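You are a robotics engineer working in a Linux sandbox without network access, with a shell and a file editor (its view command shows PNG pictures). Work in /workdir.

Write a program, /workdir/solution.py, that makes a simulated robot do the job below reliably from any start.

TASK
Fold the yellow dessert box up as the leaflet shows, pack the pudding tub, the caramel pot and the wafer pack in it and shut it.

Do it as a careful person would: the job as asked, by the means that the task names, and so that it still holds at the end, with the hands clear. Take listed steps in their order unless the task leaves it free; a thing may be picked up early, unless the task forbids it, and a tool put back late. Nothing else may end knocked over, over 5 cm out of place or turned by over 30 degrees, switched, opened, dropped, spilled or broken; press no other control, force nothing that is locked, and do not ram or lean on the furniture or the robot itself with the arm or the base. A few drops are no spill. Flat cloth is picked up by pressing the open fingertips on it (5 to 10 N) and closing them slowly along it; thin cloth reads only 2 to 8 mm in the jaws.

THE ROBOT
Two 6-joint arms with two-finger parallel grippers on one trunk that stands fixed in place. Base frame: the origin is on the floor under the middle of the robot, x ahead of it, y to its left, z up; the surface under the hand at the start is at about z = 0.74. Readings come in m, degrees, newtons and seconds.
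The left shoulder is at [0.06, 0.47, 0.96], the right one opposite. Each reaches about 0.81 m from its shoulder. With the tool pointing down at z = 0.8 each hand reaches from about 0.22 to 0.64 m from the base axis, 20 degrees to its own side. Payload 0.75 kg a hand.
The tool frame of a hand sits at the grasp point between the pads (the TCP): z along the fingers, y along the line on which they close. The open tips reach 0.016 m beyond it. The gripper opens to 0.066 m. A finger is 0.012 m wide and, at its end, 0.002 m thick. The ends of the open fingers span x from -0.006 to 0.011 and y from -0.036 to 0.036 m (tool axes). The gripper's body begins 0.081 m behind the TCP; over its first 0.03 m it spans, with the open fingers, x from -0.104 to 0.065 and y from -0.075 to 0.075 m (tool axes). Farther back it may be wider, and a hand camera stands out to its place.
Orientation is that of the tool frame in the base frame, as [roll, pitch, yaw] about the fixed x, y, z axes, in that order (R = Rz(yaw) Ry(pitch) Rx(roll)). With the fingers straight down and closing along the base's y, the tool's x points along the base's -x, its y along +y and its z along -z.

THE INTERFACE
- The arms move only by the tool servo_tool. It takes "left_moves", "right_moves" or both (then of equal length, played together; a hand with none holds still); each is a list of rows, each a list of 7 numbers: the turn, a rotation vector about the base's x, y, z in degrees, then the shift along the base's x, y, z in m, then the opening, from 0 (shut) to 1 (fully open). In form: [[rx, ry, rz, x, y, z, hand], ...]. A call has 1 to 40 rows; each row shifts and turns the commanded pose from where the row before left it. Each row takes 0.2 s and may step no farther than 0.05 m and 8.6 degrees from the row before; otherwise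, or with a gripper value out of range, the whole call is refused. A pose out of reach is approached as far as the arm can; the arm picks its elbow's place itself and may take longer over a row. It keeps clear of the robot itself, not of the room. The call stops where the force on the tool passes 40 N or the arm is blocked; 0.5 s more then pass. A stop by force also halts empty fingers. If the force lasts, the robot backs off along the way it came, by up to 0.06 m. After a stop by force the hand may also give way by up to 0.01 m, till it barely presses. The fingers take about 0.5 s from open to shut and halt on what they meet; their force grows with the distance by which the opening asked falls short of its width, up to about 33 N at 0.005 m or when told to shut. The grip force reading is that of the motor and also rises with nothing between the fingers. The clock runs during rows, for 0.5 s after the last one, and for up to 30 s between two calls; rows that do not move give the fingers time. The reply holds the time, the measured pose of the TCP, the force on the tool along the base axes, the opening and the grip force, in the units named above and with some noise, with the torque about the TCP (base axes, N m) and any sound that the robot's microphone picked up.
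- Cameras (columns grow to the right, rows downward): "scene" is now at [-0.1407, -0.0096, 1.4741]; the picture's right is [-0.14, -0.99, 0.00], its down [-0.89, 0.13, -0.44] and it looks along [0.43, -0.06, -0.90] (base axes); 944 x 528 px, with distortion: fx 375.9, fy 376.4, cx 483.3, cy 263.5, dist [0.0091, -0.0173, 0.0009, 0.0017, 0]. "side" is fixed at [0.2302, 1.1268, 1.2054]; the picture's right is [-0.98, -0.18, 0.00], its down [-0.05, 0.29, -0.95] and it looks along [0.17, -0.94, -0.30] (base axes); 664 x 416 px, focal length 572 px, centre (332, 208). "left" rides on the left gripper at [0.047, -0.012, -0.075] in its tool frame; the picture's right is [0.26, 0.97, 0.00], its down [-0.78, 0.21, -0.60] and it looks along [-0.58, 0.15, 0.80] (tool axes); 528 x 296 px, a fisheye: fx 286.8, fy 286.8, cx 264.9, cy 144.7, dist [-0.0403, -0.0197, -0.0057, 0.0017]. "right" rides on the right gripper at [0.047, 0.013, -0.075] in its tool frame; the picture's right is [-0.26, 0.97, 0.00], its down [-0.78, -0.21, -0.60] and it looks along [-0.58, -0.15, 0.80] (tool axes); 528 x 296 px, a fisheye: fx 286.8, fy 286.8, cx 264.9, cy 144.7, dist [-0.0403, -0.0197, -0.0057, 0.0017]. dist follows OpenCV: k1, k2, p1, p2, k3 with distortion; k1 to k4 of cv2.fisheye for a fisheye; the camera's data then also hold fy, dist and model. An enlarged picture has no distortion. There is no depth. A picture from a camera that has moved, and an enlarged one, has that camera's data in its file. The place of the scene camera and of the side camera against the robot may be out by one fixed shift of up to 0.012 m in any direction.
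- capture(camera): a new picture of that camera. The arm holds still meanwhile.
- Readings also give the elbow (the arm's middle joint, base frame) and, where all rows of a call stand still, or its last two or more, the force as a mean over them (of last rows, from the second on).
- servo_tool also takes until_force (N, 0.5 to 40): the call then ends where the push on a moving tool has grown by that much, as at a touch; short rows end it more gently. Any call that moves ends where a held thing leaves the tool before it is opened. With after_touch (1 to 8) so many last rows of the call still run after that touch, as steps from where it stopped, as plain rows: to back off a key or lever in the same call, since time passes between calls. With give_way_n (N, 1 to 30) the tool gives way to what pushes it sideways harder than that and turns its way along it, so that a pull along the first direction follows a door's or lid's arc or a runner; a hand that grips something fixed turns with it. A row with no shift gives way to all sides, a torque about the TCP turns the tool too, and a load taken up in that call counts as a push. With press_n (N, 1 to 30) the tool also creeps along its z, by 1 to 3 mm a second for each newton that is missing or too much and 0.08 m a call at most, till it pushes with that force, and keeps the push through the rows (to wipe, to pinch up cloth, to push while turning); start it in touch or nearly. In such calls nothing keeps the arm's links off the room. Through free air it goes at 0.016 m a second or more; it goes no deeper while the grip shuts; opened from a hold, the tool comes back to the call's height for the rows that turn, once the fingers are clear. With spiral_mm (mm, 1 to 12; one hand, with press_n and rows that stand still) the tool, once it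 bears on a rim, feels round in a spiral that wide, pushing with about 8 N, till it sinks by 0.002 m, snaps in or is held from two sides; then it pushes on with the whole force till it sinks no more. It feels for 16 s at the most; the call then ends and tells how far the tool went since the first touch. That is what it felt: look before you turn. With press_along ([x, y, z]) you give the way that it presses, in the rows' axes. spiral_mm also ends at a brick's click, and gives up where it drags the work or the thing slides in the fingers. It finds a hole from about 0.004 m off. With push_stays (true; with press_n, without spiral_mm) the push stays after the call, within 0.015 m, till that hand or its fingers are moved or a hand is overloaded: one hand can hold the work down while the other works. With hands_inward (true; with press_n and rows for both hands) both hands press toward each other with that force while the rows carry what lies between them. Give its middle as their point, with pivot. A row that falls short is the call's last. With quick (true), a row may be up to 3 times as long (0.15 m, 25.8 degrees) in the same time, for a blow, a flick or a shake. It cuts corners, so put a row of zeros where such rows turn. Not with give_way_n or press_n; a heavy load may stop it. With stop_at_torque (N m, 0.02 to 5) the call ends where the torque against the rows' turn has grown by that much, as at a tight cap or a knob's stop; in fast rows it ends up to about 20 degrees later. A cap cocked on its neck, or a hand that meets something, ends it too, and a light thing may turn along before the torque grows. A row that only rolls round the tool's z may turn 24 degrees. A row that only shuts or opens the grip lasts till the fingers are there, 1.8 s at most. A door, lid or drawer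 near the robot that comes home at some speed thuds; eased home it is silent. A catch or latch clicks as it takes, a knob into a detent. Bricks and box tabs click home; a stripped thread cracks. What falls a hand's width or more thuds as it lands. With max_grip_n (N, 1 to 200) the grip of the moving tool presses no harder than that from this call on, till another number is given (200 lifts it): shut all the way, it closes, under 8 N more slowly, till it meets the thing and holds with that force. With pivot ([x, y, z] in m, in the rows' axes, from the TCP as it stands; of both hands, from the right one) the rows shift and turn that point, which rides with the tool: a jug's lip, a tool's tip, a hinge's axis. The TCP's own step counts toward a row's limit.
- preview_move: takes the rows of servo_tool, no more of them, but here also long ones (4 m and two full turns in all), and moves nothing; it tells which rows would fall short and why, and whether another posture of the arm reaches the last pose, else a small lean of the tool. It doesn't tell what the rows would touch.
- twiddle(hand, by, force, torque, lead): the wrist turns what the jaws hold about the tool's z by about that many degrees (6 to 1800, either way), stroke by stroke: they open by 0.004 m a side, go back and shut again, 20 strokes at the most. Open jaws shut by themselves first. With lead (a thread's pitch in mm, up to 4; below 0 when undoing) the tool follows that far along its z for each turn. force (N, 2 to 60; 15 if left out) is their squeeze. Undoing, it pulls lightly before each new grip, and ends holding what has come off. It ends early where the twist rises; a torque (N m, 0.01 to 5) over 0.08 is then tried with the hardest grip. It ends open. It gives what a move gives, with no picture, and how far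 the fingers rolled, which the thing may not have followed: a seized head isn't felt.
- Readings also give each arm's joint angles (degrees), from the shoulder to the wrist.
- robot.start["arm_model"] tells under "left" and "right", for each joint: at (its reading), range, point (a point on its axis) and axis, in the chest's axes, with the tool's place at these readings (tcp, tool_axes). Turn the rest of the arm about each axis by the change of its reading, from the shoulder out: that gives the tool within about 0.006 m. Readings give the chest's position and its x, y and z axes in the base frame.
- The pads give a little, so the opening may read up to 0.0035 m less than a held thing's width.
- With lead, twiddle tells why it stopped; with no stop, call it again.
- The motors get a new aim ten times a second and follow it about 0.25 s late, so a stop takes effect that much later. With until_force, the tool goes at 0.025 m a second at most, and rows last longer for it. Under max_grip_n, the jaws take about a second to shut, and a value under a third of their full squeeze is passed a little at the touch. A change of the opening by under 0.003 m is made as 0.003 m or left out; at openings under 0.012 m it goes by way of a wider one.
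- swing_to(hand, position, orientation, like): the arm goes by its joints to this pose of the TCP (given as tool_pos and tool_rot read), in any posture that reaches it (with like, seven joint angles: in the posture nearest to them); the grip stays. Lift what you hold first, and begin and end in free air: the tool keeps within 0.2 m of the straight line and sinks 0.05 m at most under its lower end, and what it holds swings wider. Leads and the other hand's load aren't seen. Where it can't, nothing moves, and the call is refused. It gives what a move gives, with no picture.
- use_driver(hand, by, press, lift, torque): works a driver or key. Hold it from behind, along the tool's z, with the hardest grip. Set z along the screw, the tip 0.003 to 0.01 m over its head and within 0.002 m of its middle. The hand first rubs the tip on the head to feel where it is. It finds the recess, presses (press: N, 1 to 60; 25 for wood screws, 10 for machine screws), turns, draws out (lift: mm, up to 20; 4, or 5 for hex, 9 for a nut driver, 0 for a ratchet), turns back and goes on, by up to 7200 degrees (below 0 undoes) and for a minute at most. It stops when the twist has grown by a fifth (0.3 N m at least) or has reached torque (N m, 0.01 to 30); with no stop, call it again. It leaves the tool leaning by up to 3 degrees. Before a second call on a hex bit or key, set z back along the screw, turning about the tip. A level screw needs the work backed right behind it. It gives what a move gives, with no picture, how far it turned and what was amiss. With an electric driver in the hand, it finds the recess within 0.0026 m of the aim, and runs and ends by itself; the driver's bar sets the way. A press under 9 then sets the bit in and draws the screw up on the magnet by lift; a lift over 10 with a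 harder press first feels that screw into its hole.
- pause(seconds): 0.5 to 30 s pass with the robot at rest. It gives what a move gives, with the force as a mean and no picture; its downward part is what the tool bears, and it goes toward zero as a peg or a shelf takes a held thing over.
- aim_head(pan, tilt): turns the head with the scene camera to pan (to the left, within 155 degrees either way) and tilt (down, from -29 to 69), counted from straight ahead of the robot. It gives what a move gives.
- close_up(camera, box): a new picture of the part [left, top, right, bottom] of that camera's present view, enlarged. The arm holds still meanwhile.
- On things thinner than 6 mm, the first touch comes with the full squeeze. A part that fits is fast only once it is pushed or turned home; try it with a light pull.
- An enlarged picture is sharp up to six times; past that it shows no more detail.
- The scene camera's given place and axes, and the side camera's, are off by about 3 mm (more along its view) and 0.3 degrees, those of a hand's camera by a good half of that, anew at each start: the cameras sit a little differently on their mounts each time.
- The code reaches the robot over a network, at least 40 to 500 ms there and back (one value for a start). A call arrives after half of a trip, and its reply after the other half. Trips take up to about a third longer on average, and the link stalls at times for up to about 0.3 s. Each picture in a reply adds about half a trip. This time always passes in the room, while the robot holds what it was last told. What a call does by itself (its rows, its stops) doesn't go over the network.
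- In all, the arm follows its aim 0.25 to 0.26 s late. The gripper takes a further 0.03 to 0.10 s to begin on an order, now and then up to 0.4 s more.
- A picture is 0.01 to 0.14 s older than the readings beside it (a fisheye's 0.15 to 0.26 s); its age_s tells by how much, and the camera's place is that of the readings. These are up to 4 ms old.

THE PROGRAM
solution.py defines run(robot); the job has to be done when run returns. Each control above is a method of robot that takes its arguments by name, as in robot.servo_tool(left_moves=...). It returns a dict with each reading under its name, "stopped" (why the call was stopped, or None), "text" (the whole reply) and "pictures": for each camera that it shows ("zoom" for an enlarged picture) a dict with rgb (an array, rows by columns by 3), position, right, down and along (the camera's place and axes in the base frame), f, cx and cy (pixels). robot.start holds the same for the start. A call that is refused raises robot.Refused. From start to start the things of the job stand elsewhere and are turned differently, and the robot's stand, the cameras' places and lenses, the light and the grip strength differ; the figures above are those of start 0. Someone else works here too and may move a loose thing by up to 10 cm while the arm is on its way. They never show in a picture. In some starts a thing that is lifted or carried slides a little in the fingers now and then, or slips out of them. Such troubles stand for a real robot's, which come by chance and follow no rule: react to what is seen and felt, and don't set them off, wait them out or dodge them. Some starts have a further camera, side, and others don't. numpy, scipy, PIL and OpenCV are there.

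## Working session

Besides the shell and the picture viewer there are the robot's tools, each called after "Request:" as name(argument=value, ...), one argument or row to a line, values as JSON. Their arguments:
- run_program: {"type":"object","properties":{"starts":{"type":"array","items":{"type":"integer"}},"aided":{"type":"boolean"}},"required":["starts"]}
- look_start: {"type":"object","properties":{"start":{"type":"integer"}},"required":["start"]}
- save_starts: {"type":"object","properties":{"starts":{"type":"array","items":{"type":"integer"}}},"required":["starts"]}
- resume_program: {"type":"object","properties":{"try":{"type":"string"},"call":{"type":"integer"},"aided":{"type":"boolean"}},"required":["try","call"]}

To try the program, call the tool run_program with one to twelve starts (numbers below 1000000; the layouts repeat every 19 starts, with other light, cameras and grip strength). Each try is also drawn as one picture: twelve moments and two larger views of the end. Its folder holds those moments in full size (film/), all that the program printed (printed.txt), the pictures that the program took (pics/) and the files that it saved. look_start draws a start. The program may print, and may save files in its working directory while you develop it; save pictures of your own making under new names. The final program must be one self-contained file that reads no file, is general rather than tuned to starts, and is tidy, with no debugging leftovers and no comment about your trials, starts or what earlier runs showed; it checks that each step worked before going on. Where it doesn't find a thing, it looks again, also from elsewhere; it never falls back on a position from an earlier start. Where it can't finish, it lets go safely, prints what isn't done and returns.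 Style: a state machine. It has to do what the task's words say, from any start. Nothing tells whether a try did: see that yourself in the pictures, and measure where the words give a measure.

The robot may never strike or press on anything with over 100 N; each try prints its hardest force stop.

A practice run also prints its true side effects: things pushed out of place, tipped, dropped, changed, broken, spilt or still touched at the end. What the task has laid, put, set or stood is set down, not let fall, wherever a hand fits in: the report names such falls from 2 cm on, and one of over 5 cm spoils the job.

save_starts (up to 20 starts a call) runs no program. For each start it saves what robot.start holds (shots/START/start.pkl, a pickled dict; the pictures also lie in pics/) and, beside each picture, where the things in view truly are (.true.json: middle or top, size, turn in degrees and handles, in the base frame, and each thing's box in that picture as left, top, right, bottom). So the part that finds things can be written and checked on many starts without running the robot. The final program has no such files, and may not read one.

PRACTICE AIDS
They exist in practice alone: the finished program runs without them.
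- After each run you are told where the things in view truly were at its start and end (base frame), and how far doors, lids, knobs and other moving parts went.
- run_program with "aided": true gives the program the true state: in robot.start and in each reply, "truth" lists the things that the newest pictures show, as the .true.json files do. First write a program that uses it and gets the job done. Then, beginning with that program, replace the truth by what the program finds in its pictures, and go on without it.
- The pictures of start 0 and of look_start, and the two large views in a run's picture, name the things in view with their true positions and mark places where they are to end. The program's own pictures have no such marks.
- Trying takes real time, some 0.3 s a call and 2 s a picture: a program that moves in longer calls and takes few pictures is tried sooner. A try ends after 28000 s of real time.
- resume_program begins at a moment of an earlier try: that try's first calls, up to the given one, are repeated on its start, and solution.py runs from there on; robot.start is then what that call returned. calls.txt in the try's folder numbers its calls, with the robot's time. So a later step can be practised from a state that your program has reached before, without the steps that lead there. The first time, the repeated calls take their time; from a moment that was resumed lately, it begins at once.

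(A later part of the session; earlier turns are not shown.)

```bash
cd /workdir/dev; cat core.py model.py
```

```text
import re

import cv2
import numpy as np
from scipy.spatial.transform import Rotation as Rot

X, Y, Z = np.eye(3)


class Setback(Exception):
    """A step has not gone as planned."""


def unit(v):
    v = np.asarray(v, float)
    return v / np.linalg.norm(v)


def exp_rot(v):
    return cv2.Rodrigues(np.asarray(v, float))[0]


def log_rot(R):
    return Rot.from_matrix(R).as_rotvec()


def turn(axis, degrees):
    return exp_rot(np.radians(degrees) * unit(axis))


def frame(z, y):
    """Tool axes with the fingers along z that close as nearly along y as can be."""
    z = unit(z)
    y = unit(np.asarray(y, float) - z * np.dot(y, z))
    return np.c_[np.cross(y, z), y, z]


def cross(a, b):
    return a[..., [1, 2, 0]] * b[..., [2, 0, 1]] - a[..., [2, 0, 1]] * b[..., [1, 2, 0]]


JOINTS = [0, 1, 3, 4, 5, 6]
STIFFNESS = np.array([43, 265, 227, 10, 37, 10.4])
FRICTION = np.radians([0.18, 0.65, 0.39, 0.14, 0.1, 0.25])
SAG = np.radians([0, -0.17, -0.16, -0.9, -0.5, 0])
LAG = np.array([0.05, 0, 0, 0.58, 0.08, 0.03])
FULL_GAP = 0.066


class Chain:
    """Kinematics of one arm."""

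    def __init__(self, start, hand):
        model, chest = start['arm_model'][hand], np.array(start['chest position'])
        self.home = np.radians(np.array(model['at'])[JOINTS])
        self.limits = np.radians(np.array(model['range'])[JOINTS])
        self.points = np.array(model['point'])[JOINTS] + chest
        self.axes = np.array([unit(model['axis'][i]) for i in JOINTS])
        self.skews = np.array([np.cross(np.eye(3), a) for a in self.axes])
        self.squares = self.skews @ self.skews
        self.tcp = np.array(model['tcp']) + chest
        self.tool = Rot.from_matrix(np.array(model['tool_axes']).T).as_matrix()

    def links(self, q):
        d = (q - self.home)[:, None, None]
        turns = np.eye(3) + np.sin(d) * self.skews + (1 - np.cos(d)) * self.squares
        R, t, points, axes = np.eye(3), np.zeros(3), np.empty((6, 3)), np.empty((6, 3))
        for i in range(6):
            points[i], axes[i] = R @ self.points[i] + t, R @ self.axes[i]
            R = R @ turns[i]
            t = points[i] - R @ self.points[i]
        return R @ self.tcp + t, R @ self.tool, points, axes

    def pose(self, q):
        return self.links(q)[:2]

    def solve(self, p, R, q, rounds=40):
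        """Joint angles for a pose, from the guess q on, and the miss that is left."""
        for _ in range(rounds):
            p1, R1, points, axes = self.links(q)
            e = np.concatenate([p - p1, 0.2 * cv2.Rodrigues(R @ R1.T)[0].ravel()])
            if e @ e < 1e-10:
                break
            J = np.vstack([cross(axes, p1 - points).T, 0.2 * axes.T])
            d = np.linalg.solve(J.T @ J + (1e-6 + 0.02 * (e @ e)) * np.eye(6), J.T @ e)
            q = np.clip(q + d * min(1, 0.3 / (np.abs(d).max() + 1e-12)), *self.limits.T)
        return q, np.sqrt(e @ e)

    def posture(self, p, R):
        """The joint angles for a pose, with the elbow up and the wrist bent down, and the miss."""
        x, y, _ = p - 0.216 * R[:, 2] - self.points[0]
        q = np.r_[np.arctan2(y, x) * self.axes[0, 2], 0.3, 1.3, 0, 1.3, 0]
        _, unrolled, _, axes = self.links(q)
        between = unrolled.T @ R
        q[5] = np.arctan2(between[1, 0] - between[0, 1], between[0, 0] + between[1, 1]) * (axes[5] @ unrolled[:, 2])
        found = self.solve(p, R, q, 100)
        if found[1] > 1e-4:
            found = min(found, self.solve(p, R, found[0] * [1, 1, 1, 1, 1, -1], 100), key=lambda f: f[1])
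        return found

    def give(self, q, force):
        """How far the motors' aim has to lead to bear the arm's weight and push with a force."""
        p, R, points, axes = self.links(q)
        centres = np.vstack([(points[1:5] + points[2:6]) / 2, p - 0.12 * R[:, 2]])
        weights = 9.81 * np.array([0.8, 0.32, 0.41, 0.12, 0.6])
        moments = np.array([weights[max(i - 1, 0):] @ (centres[max(i - 1, 0):] - points[i]) for i in range(6)])
        gravity = (cross(moments, -Z) * axes).sum(1)
        return SAG * gravity + (cross(p + 0.016 * R[:, 2] - points, force) * axes).sum(1) / STIFFNESS


class Arm:
    """What one arm has been told, in true poses, and the rows that tell it more."""

    def __init__(self, start, hand):
        self.name, self.chain = hand, Chain(start, hand)
        self.offset = np.zeros(6)
        self.gap, self.adrift = FULL_GAP, False
        self.restart(self.chain.home)

    def restart(self, q):
        self.q, self.lead, self.trim, self.force = q, np.zeros(6), np.zeros(6), np.zeros(3)
        self.p, self.R = self.chain.pose(q)
        self.told = self.aim()[:2]

    def aim(self, haste=0):
        q = self.q - self.offset + self.chain.give(self.q, self.force) + self.lead + self.trim + haste
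        return *self.chain.pose(q), self.gap

    def row(self, aim, limit):
        """The step from the last aim to the next, if need be in several equal parts."""
        p, R, gap = aim
        step = np.r_[np.degrees(log_rot(R @ self.told[1].T)), p - self.told[0]]
        self.told = p, R
        return step, int(max(np.linalg.norm(step[:3]) / 8.4, np.linalg.norm(step[3:]) / 0.048) / limit) + 1, gap / FULL_GAP

    def aims(self, way, step=0.03, turn_step=7, roll_step=2):
        states, q = [], self.q
        for point in way:
            p0, R0, f0, g0 = states[-1][1:] if states else (self.p, self.R, self.force, self.gap)
            p1, R1 = np.asarray(point.get('p', p0), float), point.get('R', R0)
            f1, g1 = np.asarray(point.get('force', f0), float), point.get('gap', g0)
            v = log_rot(R1 @ R0.T)
            n = point.get('rows') or int(max(np.linalg.norm(p1 - p0) / point.get('step', step),
                                             np.degrees(np.linalg.norm(v)) / turn_step,
                                             np.linalg.norm(f1 - f0) / 5) - 1e-6) + 1
            n = max(n, round(np.degrees(abs(self.chain.solve(p1, R1, q)[0][3] - q[3])) / roll_step))
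            for t in np.arange(1, n + 1) / n:
                p, R = p0 + (p1 - p0) * t, exp_rot(v * t) @ R0
                q, miss = self.chain.solve(p, R, q)
                if miss > 0.002 and t == 1: print('MISS', self.name, round(miss, 4), np.round(np.degrees(q)))
                states.append((q, p, R, f0 + (f1 - f0) * t, g0 + (g1 - g0) * t))
        out, self.path = [], states
        for state, following in zip(states + states[-1:], states[1:] + states[-1:] * 2):
            haste = LAG * (following[0] - self.q) / 0.4
            self.lead = np.clip(self.lead + 4 * (state[0] - self.q), -FRICTION, FRICTION)
            self.q, self.p, self.R, self.force, self.gap = state
            out.append(self.aim(haste))
        return out


class Rig:
    """Both arms and the cameras."""

    def __init__(self, robot):
        self.robot, self.reading = robot, robot.start
        self.pictures = dict(robot.start['pictures'])
        self.left, self.right = Arm(robot.start, 'left'), Arm(robot.start, 'right')

    def call(self, tool, **arguments):
        reply = getattr(self.robot, tool)(**arguments)
        if 'left_tool_pos' in reply:
            self.reading = reply
        self.pictures.update(reply.get('pictures') or {})
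        return reply

    def read_pose(self, arm):
        angles = self.reading[arm.name + '_tool_rot']
        return np.array(self.reading[arm.name + '_tool_pos']), Rot.from_euler('xyz', angles, degrees=True).as_matrix()

    def joints(self, arm):
        q = np.radians(np.array(self.reading[arm.name + '_joint angles'])[JOINTS])
        return q + arm.offset

    def pose(self, arm):
        return arm.chain.pose(self.joints(arm))

    def gap(self, arm):
        return self.reading[arm.name + '_opening']

    def swing(self, arm, p, R, guess=None):
        q, miss = arm.chain.solve(np.asarray(p, float), R, arm.q if guess is None else guess, 200)
        if miss > 0.002: print('MISS swing', arm.name, round(miss, 4), np.round(np.degrees(q)))
        arm.restart(q)
        self.call('swing_to', hand=arm.name, position=arm.told[0].tolist(),
                  orientation=Rot.from_matrix(arm.told[1]).as_euler('xyz', degrees=True).tolist(),
                  like=np.insert(np.degrees(q - arm.offset), 2, 0).tolist())

    def travel(self, arm, first, height=0.1):
        """Waypoints that lead up, across by the joints and down to just over a waypoint."""
        ends = [dict(p=p + max(BOARD_TOP + height - p[2], 0) * unit(Z - R[:, 2]) / unit(Z - R[:, 2])[2], R=R)
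                for p, R in ((arm.p, arm.R), (first['p'], first['R']))]
        q0, q1 = arm.chain.solve(ends[0]['p'], arm.R, arm.q)[0], arm.chain.posture(**ends[1])[0]
        n = int(max(np.degrees(np.abs(q1 - q0)) / [6, 6, 8, 8, 10, 10])) + 1
        across = [dict(zip('pR', arm.chain.pose(q0 + (q1 - q0) * t)), rows=1) for t in np.arange(1, n + 1) / n]
        across[-1]['gap'] = first.get('gap', arm.gap)
        return [dict(ends[0], force=np.zeros(3)), *across, first]

    def go(self, arm, first, height=0.1):
        arm.trim = np.zeros(6)
        self.move(arm, *self.travel(arm, first, height), quick=True)

    def play(self, aims, wait=0, **options):
        """Send each arm through its aims; the reply is True where a held thing left a hand on the way."""
        count, done, slipped = max(map(len, aims.values())) + wait, 0, False
        while done < count:
            rows, index = {arm: [] for arm in aims}, []
            while len(index) < 36 and done < count:
                steps = {arm: arm.row(a[min(done, len(a) - 1)], 3 if options.get('quick') else 1) for arm, a in aims.items()}
                n = max(parts for _, parts, _ in steps.values())
                for arm, (step, _, opening) in steps.items():
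                    rows[arm] += [[*(step / n).tolist(), float(opening)]] * n
                index, done = index + [done] * n, done + 1
            reply = self.call('servo_tool', **{arm.name + '_moves': r for arm, r in rows.items()}, **options)
            if reply['stopped'] or 'out of reach' in reply['text']:
                for arm in aims:
                    arm.told, arm.adrift = self.read_pose(arm), True
                why = reply['stopped'] or 'a pose was out of reach'
                print('  STOP', why[:150])
                if 'left the tool' not in why:
                    for arm in aims:
                        arm.restart(self.joints(arm))
                        arm.told = self.read_pose(arm)
                    raise Setback(why)
                row = re.search(r'row (\d+)', why)
                done, slipped = index[min(int(row[1]), len(index)) - 1 if row else -1], True
        return slipped

    def move(self, arm, *way, step=0.03, turn_step=7, wait=0, **options):
        return self.play({arm: arm.aims(way, step, turn_step, 9 if options.get('quick') else 2)}, wait, **options)

    def settle(self, *arms, within=0.001, tries=3):
        for _ in range(tries):
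            rows = {}
            for arm in arms:
                if np.linalg.norm(self.pose(arm)[0] - arm.p) > within:
                    e = arm.q - self.joints(arm)
                    arm.trim = arm.trim + 0.8 * e
                    arm.lead = arm.lead + 0.6 * (np.clip(arm.lead + 6 * e, -FRICTION, FRICTION) - arm.lead)
                    rows[arm] = [arm.aim()]
            if not rows:
                break
            self.play(rows, wait=1)


def tip(side=0, gap=FULL_GAP):
    """The inner edge of a fingertip in the tool frame; side is +1 or -1, or 0 for the point between them."""
    return np.array([0.0025, side * gap / 2, 0.016])


def at(point, R, local=tip(), **more):
    """The waypoint that puts a point of the tool at a place."""
    return dict(p=np.asarray(point, float) - R @ local, R=R, **more)


def leaning(closing, towards=Z, degrees=0):
    """Fingers down, closing along a level direction, with the wrist leaning over toward another."""
    R = frame(-Z, closing)
    return turn(np.cross(Z, towards), degrees) @ R if degrees else R


BOARD_TOP = 0.756
NEAR, FAR = -1, 1


def mirrored(half):
    return half + [(-u, v) for u, v in reversed(half)]


def blank():
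    """The panels of the flat blank in mm: parent, a point of the crease, the way out from it, outline."""
    panels = {
        'base': (None, None, None, mirrored([(91.5, -66.6), (91.5, 66.6)])),
        'front': ('base', (0, 66.6), (0, 1), mirrored([(94, 66.6), (94, 114.7)])),
        'rim': ('front', (0, 114.7), (0, 1), mirrored([(89, 114.7), (89, 121.4)])),
        'inner': ('rim', (0, 121.4), (0, 1), mirrored([(89, 121.4), (86, 168), (70, 168), (67, 171), (35, 171), (32, 168)])),
        'back': ('base', (0, -66.6), (0, -1), mirrored([(94, -114.7), (94, -66.6)])),
        'lid': ('back', (0, -114.7), (0, -1), mirrored([(87.3, -238), (87.3, -114.7)])),
        'flap': ('lid', (0, -238), (0, -1), mirrored([(70, -277.4), (82, -238)]))}
    for s in NEAR, FAR:
        for name, parent, crease, out, outline in (
                ('side', 'base', (91.5, 0), (1, 0), [(91.5, -63.3), (139.7, -63.3), (139.7, 63.3), (91.5, 63.3)]),
                ('front ear', ('side', s), (116, 63.3), (0, 1),
                 [(95.3, 63.3), (137.7, 63.3), (137.7, 104), (128, 123.5), (95.3, 123.5)]),
                ('back ear', ('side', s), (116, -63.3), (0, -1),
                 [(95.3, -118), (128, -118), (137.7, -98.5), (137.7, -63.3), (95.3, -63.3)]),
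                ('wing', 'lid', (87.1, -176), (1, 0),
                 [(87.1, -231.8), (126.6, -215.5), (126.6, -163.5), (119.2, -149), (111.2, -137), (100.2, -126.2),
                  (93.5, -122.3), (87.1, -121.5)])):
            panels[name, s] = (parent, (s * crease[0], crease[1]), (s * out[0], out[1]), [(s * u, v) for u, v in outline[::s]])
    return panels


PANELS = blank()


class Box:
    """Where the blank lies and how far its creases are bent, in degrees."""

    def __init__(self, x, y, yaw, bends=None):
        self.x, self.y, self.yaw = x, y, yaw
        self.bends = dict(bends or {})

    def bent(self, bends):
        return Box(self.x, self.y, self.yaw, {**self.bends, **bends})

    def place(self, panel):
        """The turn and shift that take a panel from the flat blank to where it is."""
        parent, crease, out, _ = PANELS[panel]
        if parent is None:
            return turn(Z, self.yaw), np.array([self.x, self.y, BOARD_TOP + 0.0015])
        R, t = self.place(parent)
        fold, crease = turn(np.cross([*out, 0], Z), self.bends.get(panel, 0)), np.array([*crease, 0]) / 1000
        return R @ fold, t + R @ (crease - fold @ crease)

    def on(self, panel, u, v, w=0):
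        """The place of a point of a panel, given in mm; w counts from the middle of the card to its inner face."""
        R, t = self.place(panel)
        return t + R @ np.array([u, v, w]) / 1000

    def at(self, u, v, height=0):
        return self.on('base', u, v, height - 1.5)

    def along(self, u, v, w=0, panel='base'):
        return self.place(panel)[0] @ np.array([u, v, w], float)
```

```bash
cd /workdir/dev; cat act.py
```

```text
def hold(b, arm, u, v, lean=28, towards=None, closing=None, force=20, gap=0.0, panel='base'):
    """Press the blank on the board."""
    box = b.box
    P = box.at(u, v, 3)
    side = 1 if arm is b.left else -1
    towards = box.along(*towards) if towards else unit((arm.chain.points[0] - P) * [1, 1, 0])
    R = leaning(box.along(*(closing or (-side, 0))), towards, lean)
    b.go(arm, at(P + 0.015 * Z, R, gap=gap))
    b.settle(arm, within=0.003)
    b.move(arm, at(P, R, step=0.008), dict(force=-force * Z))


def release(b, arm):
    b.move(arm, dict(force=0 * Z, rows=2), dict(p=arm.p + 0.03 * Z))


def park(b, arm):
    side = 1 if arm is b.left else -1
    b.go(arm, dict(p=np.array([0.38, side * 0.3, 0.9]), R=leaning(-side * X)))


def drag(b, x, y):
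    arm, box = b.right, b.box
    way = np.array([x - box.x, y - box.y, 0])
    P, R = box.at(0, -10, 3), leaning(box.along(1, 0), box.along(0, -1), 15)
    b.go(arm, at(P + 0.015 * Z, R, gap=0.06))
    b.settle(arm, within=0.003)
    pull = 2.0 * unit(way) - 6 * Z
    b.move(arm, at(P, R, step=0.008), dict(force=-6 * Z), dict(force=pull),
           at(P + way, turn(Z, -box.yaw) @ R, step=0.012), wait=2)
    release(b, arm)
    b.box = Box(x, y, 0, box.bends)


def hook_pose(arm, out, place, tilt, lean, gap=FULL_GAP):
    """Tool axes, and the lowest corner of the outer pad, for hooking an edge that faces out."""
    across = np.cross(Z, out)
    across *= np.sign(across @ (arm.chain.points[0] - place))
    R = turn(np.cross(Z, out), tilt) @ leaning(np.cross(Z, across), across, lean)
    if abs(arm.chain.posture(place, R)[0][5]) > np.radians(171):
        R = R @ turn(Z, 180)
    return R, tip(np.sign(R[:, 1] @ out), gap) + [0.004 * np.sign(-R[2, 0]) * min(lean / 10, 1), 0, 0]


def scoop(b, arm, panel, edge, top, tilt=12, lean=10, push=3.0, moment=0.1, pace=8, under=0.012, watch=None, back=False, reach=None, gap=FULL_GAP, hooked=None, press=0, ease=0):
    """Hook a panel's edge and swing it up about its crease; the edge is a point in the world."""
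    box = b.box
    parent, crease, out, _ = PANELS[panel]
    out = box.along(*out)
    C = box.at(*crease, 1.5)
    axis = np.cross(out, Z)
    C = C + axis * ((edge - C) @ axis)
    length, start = np.linalg.norm(edge - C), np.degrees(np.arctan2((edge - C)[2], (edge - C) @ out))
    if start > 90:
        out, start = -out, 180 - start
    R, local = hook_pose(arm, out, edge, tilt, lean, gap)
    floor = BOARD_TOP - under
    E = np.r_[edge[:2], max(edge[2] - 0.012, floor)]
    depth = edge[2] - E[2]
    b.go(arm, at(edge + 0.012 * out + 0.012 * Z, R, local, gap=gap))
    b.settle(arm, within=0.0015)
    way = [at(E + 0.008 * out, R, local, step=0.008, force=-2 * Z), at(E, R, local, force=-Z - push * out, rows=3), dict(rows=1)]
    arc = []
    for t in np.linspace(start, top, int((top - start) / pace) + 2)[1:]:
        c, s = np.cos(np.radians(t)), np.sin(np.radians(t))
        radial, normal = c * out + s * Z, c * Z - s * out
        r = length - np.interp(t, [60, 90], [0, length - (reach or length - 0.012)])
        force = -np.interp(t, [0, 30, 60], [push, push, 0]) * radial + moment / r * min((t - start) / 15, 1) * normal
        arc.append(at(C + r * radial - np.interp(t, [60, 90], [depth, 0]) * Z - np.interp(t, [60, 90], [0, 0.0015]) * normal, R, local, force=force, rows=1))
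    if press:
        arc.append(dict(force=press * normal))
    if hooked:
        b.move(arm, *way)
        hooked()
        way = []
    b.move(arm, *way, *arc, wait=2)
    if watch: watch()
    if back:
        b.move(arm, *arc[-2::-1], at(E, R, local, force=-out), at(E + 0.012 * out, R, local, force=0 * Z), dict(p=E - R @ local + 0.015 * out + 0.04 * Z))
    else:
        if press:
            b.move(arm, dict(force=normal), *arc[-3:-8:-1])
        if ease:
            b.move(arm, *[dict(w, force=w['force'] / 2) for w in arc[:int(len(arc) * ease / top):-1]])
        b.move(arm, dict(p=arm.p + 0.012 * out + (0.03 * Z if top > 90 else 0), force=0 * Z, rows=3), dict(p=arm.p + 0.045 * Z + 0.03 * out))
    b.box.bends[panel] = 0.6 * (top - 15)


def fold_ear(b, arm, ear, lean=15, watch=None):
    """Sweep an ear round with the outer finger, held low, till it lies near its side."""
    box, s, out = b.box, ear[1], PANELS[ear][2][1]
    R = leaning(box.along(-out, 0), box.along(0, out), lean)
    outer = np.sign(R[:, 1] @ box.along(s, 0))

    def finger(u, v, gap, fu=0, fv=0, height=10, **more):
        return at(box.at(s * u, out * v, height), R, tip(outer, gap / 1000), gap=gap / 1000, force=box.along(s * fu, out * fv), **more)

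    v = 104 if out > 0 else 101
    b.go(arm, finger(138, v, 66, height=60))
    b.settle(arm, within=0.003)
    b.move(arm, finger(138, v, 66), finger(94, v, 50, -1), finger(76, v - 3, 44, -1.2), finger(62, 90, 44, -0.8, -0.8),
           finger(54, 70, 44, 0, -1), step=0.01)
    if watch: watch()
    b.move(arm, finger(55, 48, 36, 0.5, -1), finger(64, 35, 20, 1, -0.7), finger(75, 31, 10, 1.3, -0.5), step=0.008, wait=2)
    if watch: watch()
    b.move(arm, finger(58, 36, 10, height=25, rows=3), finger(52, 50, 10, height=80, rows=3))
    b.box.bends[ear] = 80


def grip_side(b, arm):
    """Take the near side by its faces, and stand it nearly upright."""
    box = b.box
    R = leaning(box.along(1, 0), box.along(0, -1), 23)
    b.go(arm, at(box.at(-96, -25, 65), R, gap=0.05))
    b.move(arm, at(box.at(-94, -22, 20), R, step=0.015), at(box.at(-91.5, -22, 20), R, gap=0, rows=4), wait=2)


def roll_front(b, arm, holder, watch=None, pinch=0.007, U=12):
    """Stand the front wall up, roll the inner wall over the ears and pinch its tabs home."""
    box = b.box

    def finger(v, height, gap, fv=0, fz=0, lean=0, up=0, **more):
        R = leaning(box.along(0, 1), box.along(0, 1), lean)
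        local = tip(-1, gap / 1000) - np.array([0, 0.4 * up + 2 * (up > 0), up]) / 1000
        return at(box.at(U, v, height), R, local, gap=gap / 1000, force=box.along(0, fv, fz), **more)

    start = box.bends['front']
    c, s = np.cos(np.radians(start)), np.sin(np.radians(start))
    b.go(arm, finger(66.6 + 101 * c + 15, 101 * s, 0, lean=28, up=12), height=0.13)
    way = []
    for t in np.linspace(start, 90, 9):
        c, s = np.cos(np.radians(t)), np.sin(np.radians(t))
        push = np.interp(t, [30, 70], [1.5, 0])
        way.append(finger(66.6 + 101 * c + 1.5 * s, 101 * s, np.interp(t, [45, 90], [0, 60]), -push * c - 0.5 * s, 0.5 * c - push * s,
                          np.interp(t, [50, 90], [28, 12]), 12, rows=1 if way else 3))
    b.move(arm, *way)
    if watch: watch()
    way = []
    for t, gap, lean in zip(np.radians([20, 35, 50, 65, 80, 95]), (66, 66, 66, 62, 56, 51), (14, 14, 14, 14, 14, 14)):
        way.append(finger(62 - 40 * np.sin(t) + 3 * np.cos(t), 50 + 40 * np.cos(t) + 3 * np.sin(t), gap, -2.5 * np.cos(t), -2.5 * np.sin(t), lean, rows=2))
    b.move(arm, *way[:3])
    if watch: watch()
    b.move(arm, *way[3:])
    if watch: watch()
    b.move(arm, finger(25, 36, 46, 0, -2.5, 13, rows=2), finger(31, 24, 39, 0, -2, 10, rows=2), finger(39, 19, 29, 0, -1, 6, rows=2),
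           finger(39, 3.5, 30, 0, -8, rows=5), wait=2)
    if watch: watch()
    b.move(arm, finger(39, 5, 30, rows=2), finger(54, 5, 14, rows=4), finger(63.3, 5, 0, rows=4), wait=5)
    if watch: watch()
    b.move(arm, finger(48, 8, 30, rows=3), finger(48, 70, 30))
    b.box.bends.update({'front': 90, 'rim': 90, 'inner': 90, ('side', NEAR): 90, ('side', FAR): 90, ('front ear', NEAR): 90, ('front ear', FAR): 90})


def raise_front(b, arm, holder, watch=None, U=0):
    """Tilt the blank by its near side, hook the front edge, and swing the front wall up."""
    box, held = b.box, holder.p
    b.move(holder, dict(p=held + box.along(0.003, 0, 0.04), step=0.008, force=box.along(0, 0.7)))

    def lower():
        if watch: watch()
        b.move(holder, dict(p=held, step=0.008, force=box.along(0, 1.5)), dict(force=box.along(0, 1, -15)))
        if watch: watch()

    scoop(b, arm, 'front', box.at(U, 168, 1.5 + (91.5 - U) * 0.21), 100, tilt=15, lean=0, push=2.2, under=-0.002, hooked=lower, watch=watch, pace=6)


def press_rim(b, arm, lean=20, force=15, u=0):
    """Press on the top of the front wall with both fingertips."""
    box = b.box
    R = leaning(box.along(-1, 0), box.along(0, 1), lean)
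    local = tip() + [0.004 * np.sign(-R[2, 0]), 0, 0]
    b.go(arm, at(box.at(u, 62, 70), R, local, gap=0.06))
    b.settle(arm, within=0.0015)
    b.move(arm, at(box.at(u, 62, 51), R, local, step=0.008), dict(force=-force * Z), wait=2)


def raise_back(b, arm, holder, watch=None):
    """Tip the tray by its front wall, hook the far end of the lid, and swing the back wall up."""
    box = b.box
    R = leaning(box.along(0, 1), box.along(-1, 0), 20)
    grip = at(box.at(-15, 63.3, 22), R)
    b.go(holder, at(box.at(-28, 63.3, 65), R, gap=0.04))
    b.move(holder, dict(grip, step=0.015), dict(gap=0, rows=3), wait=2)
    edge, T = box.at(0, 68, 0), turn(box.along(-1, 0), 7)
    b.move(holder, dict(p=edge + T @ (grip['p'] - edge), R=T @ R, rows=4))

    def lower():
        if watch: watch()
        b.move(holder, dict(grip, rows=4), dict(force=-12 * Z))
        if watch: watch()

    scoop(b, arm, 'back', box.at(15, -275, 26), 96, tilt=15, lean=0, push=1.8, under=-0.002, hooked=lower, watch=watch, pace=4, ease=44, gap=0.05)


def wing_jaws(box, s, roll, out, v, gap, flip=1, slant=0, **more):
    """The waypoint with the fingers along a wing's crease, rolled round it and so far out from it."""
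    c, n = np.cos(np.radians(roll)), np.sin(np.radians(roll))
    R = frame(box.along(s * c * slant, 1, n * slant, 'lid'), flip * box.along(-s * n, 0, c, 'lid'))
    return at(box.on('lid', s * (87.1 + out * c), v, out * n), R, gap=gap / 1000, **more)


def turn_wing(b, arm, s, watch=None):
    """Turn a wing up by its faces; the lid is bent forward meanwhile, so that it stays steep."""
    box = b.box
    b.go(arm, wing_jaws(box, s, 0, 24, -250, 60), height=0.2)
    b.move(arm, dict(rows=2), wing_jaws(box, s, 0, 23, -200, 60, step=0.015), dict(gap=0, rows=3), wait=2)
    if watch: watch()
    shapes = [box.bent({'lid': lid}) for lid in np.linspace(box.bends['lid'], 44, 18)]
    b.move(arm, *[wing_jaws(shape, s, roll, 23, -200, 0, rows=1) for shape, roll in zip(shapes, np.linspace(0, 112, 18))], wait=2)
    if watch: watch()
    b.move(arm, wing_jaws(shapes[-1], s, 95, 28, -200, 50, rows=4), wing_jaws(shapes[-1], s, 95, 40, -290, 50))
    b.box.bends.update({('wing', s): 55, 'lid': 20})


def pinch_wing(b, arm, s, watch=None):
    """Take wing and lid from outside, and pinch the fold flat."""
    box = b.box

    def jaws(roll, *place, **more):
        return wing_jaws(box, s, roll, *place, -s, 0.34 * (180 - roll) / 60, **more)

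    b.go(arm, jaws(120, -18, -305, 66), height=0.2)
    b.move(arm, dict(rows=2), jaws(120, -18, -260, 66), dict(rows=2), jaws(120, -14, -190, 66), step=0.012, wait=1)
    way = [jaws(180 - half, 33 * np.cos(np.radians(half)) - 12 + half / 9, -190, 66 * np.sin(np.radians(half)), rows=2) for half in np.linspace(60, 0, 11)]
    b.move(arm, *way[:5], wait=1)
    if watch: watch()
    b.move(arm, *way[5:], wait=3)
    if watch: watch()
    b.move(arm, jaws(160, 18, -190, 28, rows=3), jaws(135, 5, -190, 66, rows=4), jaws(135, -5, -300, 66), step=0.02)
    b.box.bends['wing', s] = 95


def fold_flap(b, arm, watch=None):
    """Take the flap by its faces and bend it square, lowering the lid meanwhile."""
    box = b.box.bent({'flap': 0})

    def hand(v, gap, t=0, **more):
        shape = box.bent({k: box.bends[k] + t * (end - box.bends[k]) for k, end in (('back', 16), ('lid', 16), ('flap', 95))})
        R = frame(shape.along(0, 1, 0, 'flap'), shape.along(0, 0, 1, 'flap'))
        return at(shape.on('flap', 0, v), R, gap=gap / 1000, **more)

    b.go(arm, hand(-300, 60), height=0.2)
    b.move(arm, hand(-252, 60, step=0.015), dict(gap=0, rows=3), wait=2)
    if watch: watch()
    b.move(arm, *[hand(-252, 0, t, rows=1) for t in np.linspace(0, 1, 27)[1:]], wait=2)
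    if watch: watch()
    b.move(arm, dict(gap=FULL_GAP, rows=4), dict(p=arm.p - 0.06 * arm.R[:, 2]), step=0.015)
    b.box.bends['flap'] = 46


def slide(b, arm, x, y):
    """Slide the tray, which the hand is pressing down, to a place, and set it straight."""
    box, goal = b.box, Box(x, y, 0, b.box.bends)
    T = turn(Z, -box.yaw)
    p = goal.at(0, 0) + T @ (arm.p - box.at(0, 0))
    pull = 2.0 * unit(p - arm.p) - 6 * Z
    b.move(arm, dict(force=-6 * Z), dict(force=pull), dict(p=p, R=T @ arm.R, step=0.008), dict(force=-5 * Z), wait=2)
    b.box = goal


GRIP_HEIGHT = 0.009


def take(b, arm, foot, R, grip=5):
    """Take a thing by its sides; foot is the middle of its underside."""
    b.go(arm, at(foot + 0.055 * Z, R, gap=FULL_GAP))
    b.settle(arm)
    b.move(arm, at(foot + GRIP_HEIGHT * Z, R), step=0.012)
    b.settle(arm, within=0.002)
    b.move(arm, dict(gap=0, rows=1), wait=4, max_grip_n=grip)


def put(b, arm, foot, R, width, over=0.065, watch=None):
    """Carry the thing low, lift it over the front wall and set it down."""
    up = GRIP_HEIGHT * Z
    here = arm.p + arm.R @ tip()
    high = np.r_[here[:2], BOARD_TOP + over] + up
    slipped = b.move(arm, at(high, arm.R, step=0.015), at(np.r_[foot[:2], high[2]], R), step=0.025)
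    b.settle(arm)
    if watch: watch()
    slipped |= b.move(arm, at(foot + up - 0.001 * Z, R), step=0.01, wait=1)
    b.settle(arm, within=0.002, tries=2)
    if watch: watch()
    b.move(arm, dict(gap=width + 0.009, rows=1), dict(rows=4), dict(p=arm.p - 0.03 * R[:, 2], step=0.012))
    b.move(arm, dict(p=arm.p - 0.045 * R[:, 2]), max_grip_n=200)
    return slipped


def shut_way(box, U=-40, side_lean=10, flip=1):
    """The way of the open hand that raises the lid, tucks the flap in and presses the lid down, in four parts."""
    def finger(side, shape, panel, v, w, lean, fv=0, fz=0, dv=0, dz=0, **more):
        shape = box.bent(dict(zip(('back', 'lid', 'flap'), shape)))
        R = turn(box.along(-1, 0), lean) @ leaning(box.along(0, flip), box.along(-1, 0), side_lean)
        return at(shape.on(panel, U, v, w) + box.along(0, dv, dz) / 1000, R, tip(side * flip), gap=FULL_GAP, force=box.along(0, fv, fz), shape=shape, **more)

    back, lid, flap = (box.bends[k] for k in ('back', 'lid', 'flap'))
    rise = [finger(1, (back, lid, flap), 'lid', -238, 0, -30, dv=-30, dz=10), finger(1, (back, lid, flap), 'lid', -238, 0, -30, dv=-14, dz=-12)]
    for t in np.linspace(0, 1, 9):
        shape = back + t * (90 - back), lid + t * (38 - lid), flap
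        up = np.radians(shape[0] + shape[1])
        rise.append(finger(1, shape, 'lid', -224, -3 - 8 * max(np.cos(up), 0), -30, t * np.sin(up), t * np.cos(up)))
    rise += [finger(1, (90, lid, flap), 'lid', -224, -1.5, lean, 1, -0.8) for lid, lean in ((45, -25), (52, -18), (60, -10))]
    over = [finger(1, (90, 60, flap), 'lid', -238, -1.5, -5, 1, -1), finger(1, (90, 60, 55), 'flap', -262, -1.5, 0, 0.5, -1)]
    tuck = [finger(1, (90, *shape), 'flap', -263, -1.5, lean, fv, fz) for shape, lean, fv, fz in
            (((62, 70), 2, -1, -1.5), ((65, 90), 5, -2.5, -1.5), ((68, 112), 8, -3.5, -1))]
    dip = [finger(1, (90, 75, 110), 'flap', -262, -1.5, 9, -3.5, -1)]
    home = [finger(-1, (90, 77, 100), 'lid', -182, -1.5, 2, 0, -2), finger(-1, (90, 82, 95), 'lid', -200, -1.5, -8, 0, -3),
            finger(-1, (90, 90, 90), 'lid', -215, -1.5, -12, 0, -8)]
    return rise, over, tuck, dip, home
```

```bash
cd /workdir/dev; cat dbg.py fake.py go.sh an18.py e28.py e27.py e26.py
```

```text
import pickle, copy, os
from scipy.spatial import cKDTree
np.set_printoptions(precision=4, suppress=True, linewidth=200)
OFF={0:([-0.18,-0.3,0.32,1.16,-0.77,0.81],[-0.97,-0.28,0.17,2.24,0.86,-0.39]),6:([.78,.4,-.97,-2.85,2.09,-2.71],[.75,0,-.18,-3.42,.51,2.05]),3:([.75,-.07,.26,-2.03,-.59,1.47],[.76,.26,-.2,-1.47,-.08,1.27])}
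WHERE={0:(.397,-.026),3:(.445,-.038),6:(.497,-.063)}
DRY=bool(os.environ.get('DRYRUN'))
def truth(r): return {t['name'].replace('yellow dessert box ',''):t for t in r.get('truth',[])}
SH={'right side':'Sn','left side':'Sf','right front ear':'FEn','left front ear':'FEf','right back ear':'BEn','left back ear':'BEf','front wall':'F','wall top':'T','inner wall':'I','back wall':'B','lid':'L','lid flap':'Fl','right lid wing':'Wn','left lid wing':'Wf'}
PN={'Sn':('side',-1),'Sf':('side',1),'FEn':('front ear',-1),'FEf':('front ear',1),'BEn':('back ear',-1),'BEf':('back ear',1),'F':'front','T':'rim','I':'inner','B':'back','L':'lid','Fl':'flap','Wn':('wing',-1),'Wf':('wing',1)}
def _grid(x,y,z,h=0.006):
    g=np.stack(np.meshgrid(*[np.linspace(a,b,int((b-a)/h)+2) for a,b in(x,y,z)],indexing='ij'),-1); m=np.ones(g.shape[:3],bool); m[1:-1,1:-1,1:-1]=0; return g[m]
BODY=np.vstack([_grid(*b) for b in(((-.03,.035),(-.075,.075),(-.102,-.081)),((-.03,.03),(-.03,.03),(-.24,-.1)),((-.104,-.03),(-.024,.024),(-.15,-.095)),((.035,.065),(-.03,.03),(-.1,-.066)))])
def fingers(gap,d0=0):
    P=[]
    for d in np.arange(d0,0.097,0.005):
        w=0.0055+min(d*.34,.0215)-.007*(d>.072); t=0.002+min(d*.37,.019)
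        for x in np.linspace(-w,w,5):
            for y in(0,t/2,t): P+=[(0.0025+x,s*(gap/2+y),0.016-d) for s in(1,-1)]
    return np.array(P)
def cloud(arm,q,gap,d0=0):
    p,R,pts,_=arm.chain.links(q); fa=[]
    for a,b in((pts[2],pts[4]),):
        d=unit(b-a); e=unit(np.cross(d,Z)); f=np.cross(d,e)
        fa+=[a+(b-a)*t+0.032*(np.cos(k)*e+np.sin(k)*f) for t in np.linspace(0,1.08,30) for k in np.arange(12)*np.pi/6]
    return np.vstack([BODY@R.T+p,fa]),fingers(gap,d0)@R.T+p
_PC={}
def boxcloud(box):
    out=[];nm=[]
    for k,(_,_,_,poly) in PANELS.items():
        if k not in _PC:
            poly=np.array(poly,np.float32); g=_grid(*zip(poly.min(0),poly.max(0)),(0,0.1),4); g=g[g[:,2]==0]; _PC[k]=np.array([p for p in g if cv2.pointPolygonTest(poly,(float(p[0]),float(p[1])),True)>=-.5])/1000
        R,t=box.place(k); out.append(_PC[k]@R.T+t); nm+=[k]*len(_PC[k])
    return np.vstack(out),nm
class Dev(Rig):
    def __init__(s,robot):
        super().__init__(robot); s.n=0; s.T={}; s.box=Box(0,0,0); s.tag=''; s.worst={}
        s.note(robot.start); s.board=(s.box.x,s.box.y)
        for k,w in WHERE.items():
            if np.hypot(w[0]-s.box.x,w[1]-s.box.y)<0.002:
                for a,o in zip((s.left,s.right),OFF[k]): a.offset=np.radians(o); a.restart(a.chain.home+a.offset)
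    def note(s,r):
        T=truth(r); s.T.update(T); s.seen=T
        s.box=s.box.bent({PN[SH[k]]:t['now'] for k,t in T.items() if 'now' in t})
        if 'yellow dessert box' in T:
            b=T['yellow dessert box']; s.box=Box(*b['centre'][:2],(b['yaw']%360)-180,s.box.bends)
        s.mend(T)
    def mend(s,T):
        from scipy.optimize import least_squares
        C={'lid':('lid',0,-176.3),'lid flap':('flap',0,-257.7),'back wall':('back',0,-90.7)}; free=[p for k,p in(('back wall','back'),('lid','lid')) if k not in T]
        got=[(C[k],T[k]['centre']) for k in C if k in T]
        if free and any(c[0]!='back' for c,_ in got) and not DRY:
            x0=np.array([s.box.bends.get(p,0) for p in free],float)
            o=least_squares(lambda x:np.r_[np.ravel([s.box.bent(dict(zip(free,x))).on(*c)-P for c,P in got])*1000,0.01*(x-x0)],x0+1e-3); s.box.bends.update(zip(free,o.x))
            for p,x in zip(free,o.x): T[{'back':'back wall','lid':'lid'}[p]]=dict(now=x)
    def move(s,arm,*way,**k):
        r=super().move(arm,*way,**k)
        if DRY: s.check(arm)
        return r
    def check(s,arm):
        o=s.left if arm is s.right else s.right; O=cKDTree(np.vstack(cloud(o,o.q,o.gap))); bc,nm=boxcloud(s.box); BC=cKDTree(bc)
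        for q,p,R,f,g in arm.path:
            body,fi=cloud(arm,q,g,0.04); al=np.vstack([body,fi,fingers(g)@R.T+p]); d,i=BC.query(np.vstack([body,fi]),distance_upper_bound=0.05); j=d.argmin()
            vals={'hand':O.query(al,distance_upper_bound=0.05)[0].min(),'board':body[:,2].min()-BOARD_TOP-0.015,'deck':np.maximum(al[:,0]-0.19,al[:,2]-0.833).min(),
                  'reach':0.60-np.linalg.norm(p-0.216*R[:,2]-arm.chain.points[1]),'lim':np.degrees(np.minimum(q-arm.chain.limits[:,0],arm.chain.limits[:,1]-q)[[0,1,3,4,5]].min())/1000,'wrist':np.degrees(q[4])/1000-0.015}
            for k in('pudding tub','caramel pot','wafer pack'):
                if k in s.T and k!=getattr(s,'held',''): e=al-s.T[k]['centre']; vals[k[:5]]=np.maximum(np.hypot(e[:,0],e[:,1])-{'p':.027,'c':.02,'w':.04}[k[0]],e[:,2]-0.017).min()
            if d[j]<1: vals[str(nm[i[j]])]=d[j]
            for k,v in vals.items():
                key=(s.tag,arm.name[0],k); s.worst[key]=min(s.worst.get(key,(1,)),(v,'@%d,%d,%d/%d'%(*((p-s.box.at(0,0))*1000),np.degrees(q[5]))))
    def stage(s,tag):
        if DRY:
            w=[f'{a}:{k}={v[0]*1000:.0f}{v[1]}' for (t,a,k),v in s.worst.items() if t==s.tag and v[0]<(0.012 if k in('hand','deck','reach') else 0.005)]
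            if w: print('HIT',s.tag,' '.join(w))
            s.worst={}
        s.tag=tag
    def call(s,tool,**k):
        r=super().call(tool,**k); s.n+=1
        if r.get('pictures'): s.note(r)
        if 'text' in r:
            for l in r['text'].split('\n'):
                if any(w in l for w in('click','thud','crack','sound','heard')): print('  ~',s.n,l[:160])
        d={k:v for k,v in s.__dict__.items() if k not in('robot','pictures','reading','left','right','box')}; d['box']=s.box.__dict__
        with open('snap.pkl','ab') as f: pickle.dump((s.n,d,{a.name:{k:(v.__dict__ if k=='chain' else v) for k,v in a.__dict__.items() if k!='path'} for a in(s.left,s.right)},{k:dict(c,rgb=np.zeros(c['rgb'].shape[:2]+(0,))) for k,c in s.pictures.items()},{k:v for k,v in s.reading.items() if k!='pictures'}),f)
        return r
    @classmethod
    def resume(cls,robot,run,n):
        s=cls.__new__(cls); s.robot=robot
        with open(f'/workdir/runs/{run}/snap.pkl','rb') as f:
            while True:
                m,d,A,s.pictures,s.reading=pickle.load(f)
                if m==n: break
        s.__dict__.update(d); s.box=Box(**d['box'])
        for h,d in A.items():
            a=Arm.__new__(Arm); a.adrift=False; a.__dict__.update(d); a.chain=Chain.__new__(Chain); a.chain.__dict__.update(d['chain']); setattr(s,h,a)
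        return s
    def zoom(s,cam,P,half):
        c=s.pictures[cam]; Q=np.asarray(P)-c['position']; d=Q@c['along']; u=np.array([c['cx']+c['f']*(Q@c['right'])/d,c['cy']+c['f']*(Q@c['down'])/d]); H,W=c['rgb'].shape[:2]; k=c['f']*half/d
        return s.call('close_up',camera=cam,box=[float(u[0]-k),float(u[1]-k*H/W),float(u[0]+k),float(u[1]+k*H/W)])
    def see(s,tag='',arm=None,cam='side',P=None,half=0.19,only=None):
        if DRY: return
        if cam not in s.pictures: cam='scene'
        s.zoom(cam,s.box.at(0,0,30) if P is None else P,half); b=s.seen.get('yellow dessert box')
        t=f'[{s.n}] {s.tag} {tag} '+(f"box {b['centre'][0]:.3f} {b['centre'][1]:.3f} y{s.box.yaw:.0f} t{b['tilt']} " if b else '')+' '.join(f'{SH[k]}={t["now"]:.0f}' for k,t in sorted(s.seen.items()) if 'now' in t and abs(t['now'])>0.9 and (only is None or SH[k] in only.split()))
        if arm is not None: t+=' | '+s.err(arm)
        print(t)
    def where(s,arm,lo,E,out):
        p,R=s.pose(arm); d=p+R@lo-E; return f'({d@out*1000:.1f},{d@np.cross(Z,out)*1000:.1f},{d[2]*1000:.1f})'
    def err(s,arm):
        p,R=s.pose(arm); r=s.reading
        return 'e%s r%s F%s g%.1f/%.0f'%(np.round((p-arm.p)*1000).astype(int),np.round(np.degrees(log_rot(R@arm.R.T))).astype(int),np.round(r[arm.name+'_contact_force']).astype(int),1000*s.gap(arm),r[arm.name+'_grip_force'])
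"""dry run: python fake.py START [run n]"""
import sys,os,pickle,json,runpy,numpy as np
from scipy.spatial.transform import Rotation as Rot
st=int(sys.argv[1]); os.makedirs('/tmp/fake',exist_ok=True); os.chdir('/tmp/fake')
if os.path.exists('snap.pkl'): os.remove('snap.pkl')
M=runpy.run_path('/workdir/solution.py')
class Refused(Exception): pass
class Fake:
    Refused=Refused
    def __init__(s):
        s.start=pickle.load(open(f'/workdir/shots/{st}/start.pkl','rb')); T={}
        for c in('scene','side','left','right'):
            T.update({t['name']:t for t in json.load(open(f'/workdir/shots/{st}/pics/000_{c}.true.json'))['things']})
        s.start['truth']=list(T.values()); s.r=dict(s.start); s.ch={h:M['Chain'](s.start,h) for h in('left','right')}
        s.q={h:c.home.copy() for h,c in s.ch.items()}; s.cmd={h:c.pose(c.home+c.give(c.home,np.zeros(3))) for h,c in s.ch.items()}; s.t=0
        if len(sys.argv)>2:
            b=M['Dev'].resume(None,sys.argv[2],int(sys.argv[3]))
            for a in(b.left,b.right): s.q[a.name]=a.q-a.offset; s.cmd[a.name]=a.told
            s.start['truth']=list(b.T.values()); s.r['truth']=s.start['truth']
    def put(s,h):
        c=s.ch[h]; s.q[h],e=c.solve(*s.cmd[h],s.q[h]); q=s.q[h]-c.give(s.q[h],np.zeros(3)); p,R=c.pose(q)
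        s.r.update({h+'_tool_pos':p.tolist(),h+'_tool_rot':Rot.from_matrix(R).as_euler('xyz',degrees=True).tolist(),h+'_joint angles':np.insert(np.degrees(q),2,0).tolist()}); return e
    def rep(s,**k): return dict(s.r,**dict(dict(pictures={},text='',stopped=None),**k))
    def swing_to(s,hand,position,orientation,like):
        s.q[hand]=np.radians(np.delete(like,2)); s.cmd[hand]=(np.array(position),Rot.from_euler('xyz',orientation,degrees=True).as_matrix()); s.put(hand); return s.rep()
    def servo_tool(s,**k):
        for h in('left','right'):
            for r in k.get(h+'_moves',[]):
                m=3 if k.get('quick') else 1; assert np.linalg.norm(r[:3])<8.6*m and np.linalg.norm(r[3:6])<0.05*m and 0<=r[6]<=1,r
                p,R=s.cmd[h]; s.cmd[h]=(p+r[3:6],Rot.from_rotvec(r[:3],degrees=True).as_matrix()@R); e=s.put(h); s.r[h+'_opening']=r[6]*.066
                if e>0.002: print('FAKE: reach',h,round(e,4),np.round(np.degrees(s.q[h])))
        return s.rep()
    def close_up(s,camera,box): return dict(pictures={'zoom':s.start['pictures']['scene']},text='',stopped=None)
    def capture(s,camera): return dict(pictures={camera:s.start['pictures'][camera]},text='',stopped=None)
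    def pause(s,seconds): return s.rep()
    def aim_head(s,pan,tilt): return s.rep()
M['run'](Fake())
#!/bin/bash
# go.sh "starts" files... : build + dry run, show only trouble
s=$1; shift; cd /workdir/dev; ./mk.sh core.py model.py dbg.py "$@"; for k in $s; do echo "-- $k"; DRYRUN=1 python fake.py $k $RES 2>&1 | grep -E 'MISS|FAKE|Error|line |HIT' | head -${N:-14}; done
import runpy,numpy as np,os,itertools
os.environ['DRYRUN']='1'
M=runpy.run_path('/workdir/solution.py'); globals().update(M)
b=Dev.resume(None,'048_start3',212); A,H=b.right,b.left
def rch(a,p,R): return (0.60-np.linalg.norm(p-0.216*R[:,2]-a.chain.points[1]))*1000
for y in(-0.025,):
  box=Box(0.40,y,0,b.box.bends)
  for hu,hl,hflip in((45,35,-1),(45,42,-1),(50,35,1)):
    R=leaning(box.along(hflip,0),box.along(0,1),hl); w=at(box.at(hu,62,51),R,tip()+[0.004*np.sign(-R[2,0]),0,0]); q,m=H.chain.posture(w['p'],R); LC=cKDTree(np.vstack(cloud(H,q,0.06)))
    for U,sl,flip in((-40,10,1),(-40,10,-1),(-50,12,-1),(-35,15,-1)):
        way=sum(shut_way(box,U,sl,flip),[]); r=[]
        for k in way:
            qa,ma=A.chain.posture(k['p'],k['R']); bc,nm=boxcloud(k['shape']); sel=[n in('lid','flap',('wing',1)) for n in nm]; cl=np.vstack(cloud(A,qa,0.066))
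            r.append([LC.query(cl)[0].min()*1000,LC.query(bc[sel])[0].min()*1000,rch(A,k['p'],k['R']),np.degrees(qa[4]),175-abs(np.degrees(qa[5])),np.maximum(cl[:,0]-0.19,cl[:,2]-0.833).min()*1000,-ma*1000])
        r=np.array(r); print(y,'L',hu,hl,hflip,np.round(np.degrees(q[3:])),round(m,3),'R',U,sl,flip,'hand,card,reach,wrist,roll,deck,miss',np.round(r.min(0)),r.argmin(0)[:3])
def run(robot):
    b=Dev.resume(robot,'048_start3',212); A=b.right; H=b.left
    def w():
        b.see('',H,cam='scene',half=.16,P=b.box.at(0,0,30),only='B L Fl')
        R,t=b.box.place('base'); print('    ',{k[:3]:(np.round(1000*R.T@(np.array(b.seen[k]['centre'])-t)).astype(int).tolist(),b.seen[k].get('tilt')) for k in('wafer pack','caramel pot','pudding tub') if k in b.seen})
    b.stage('slide'); hold(b,H,0,-30,lean=22,towards=(0,1),gap=0.06,force=8); slide(b,H,0.40,0.01); release(b,H); b.move(H,dict(p=H.p+0.05*Z)); w()
    for name,u,v,width in(('wafer pack',47,-8,.04),('caramel pot',-1,-22,.04),('pudding tub',-51,-2,.054)):
        b.stage(name); t=b.T[name]; box=b.box; foot=np.r_[t['centre'][:2],BOARD_TOP]; b.held=name
        R=leaning(box.along(-1,0),box.along(0,1),10) if name[0]=='w' else leaning(box.along(0,1),box.along(-1,0),8)
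        if name[0]=='w': yaws=[t['yaw']-90-box.yaw+k for k in(0,180)]
        else: yaws=[0,30,-30]
        R0=min((turn(Z,y)@R for y in yaws),key=lambda R0:abs(H.chain.posture(foot,R0)[0][5]-H.chain.posture(box.at(u,v),R)[0][5])+1000*H.chain.posture(foot,R0)[1])
        take(b,H,foot,R0); print('   grip',b.err(H)); put(b,H,box.at(u,v,3),R,width,watch=w); w()
        if DRY: b.T[name]=dict(t,centre=box.at(u,v,19))
    park(b,H); w(); b.stage('')
def run(robot):
    b=Dev.resume(robot,'040_start3',144); A=b.right; H=b.left
    w=lambda:b.see('',A,cam='scene',half=.18,P=b.box.at(0,-150,100),only='B L Fl Wn Wf')
    b.stage('back'); raise_back(b,A,H,watch=w); w()
    if DRY: b.box.bends.update(back=38,lid=10)
    b.stage('hold'); b.move(H,dict(force=0*Z),dict(gap=0.04,rows=3),dict(p=H.p-0.06*H.R[:,2])); w()
    hold(b,H,0,-30,lean=22,towards=(0,1),gap=0.06,force=22)
    for s in NEAR,FAR:
        w(); b.stage(f'wing{s}'); fold_wing(b,A,s,watch=w)
    w(); b.stage('flap'); fold_flap(b,A,watch=w); w(); b.stage('')
def run(robot):
    b=Dev.resume(robot,'047_start3',186); A=b.right; H=b.left; b.box.bends['wing',-1]=93
    w=lambda:b.see('',A,cam='scene',half=.2,P=b.box.at(0,-150,100),only='B L Fl Wn Wf')
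    b.stage(f'turn'); turn_wing(b,A,FAR); w()
    b.stage(f'pinch'); pinch_wing(b,A,FAR,watch=w); w()
    b.stage('flap'); fold_flap(b,A,watch=w); w(); park(b,A); release(b,H); park(b,H); w(); b.see(); b.stage('')
```

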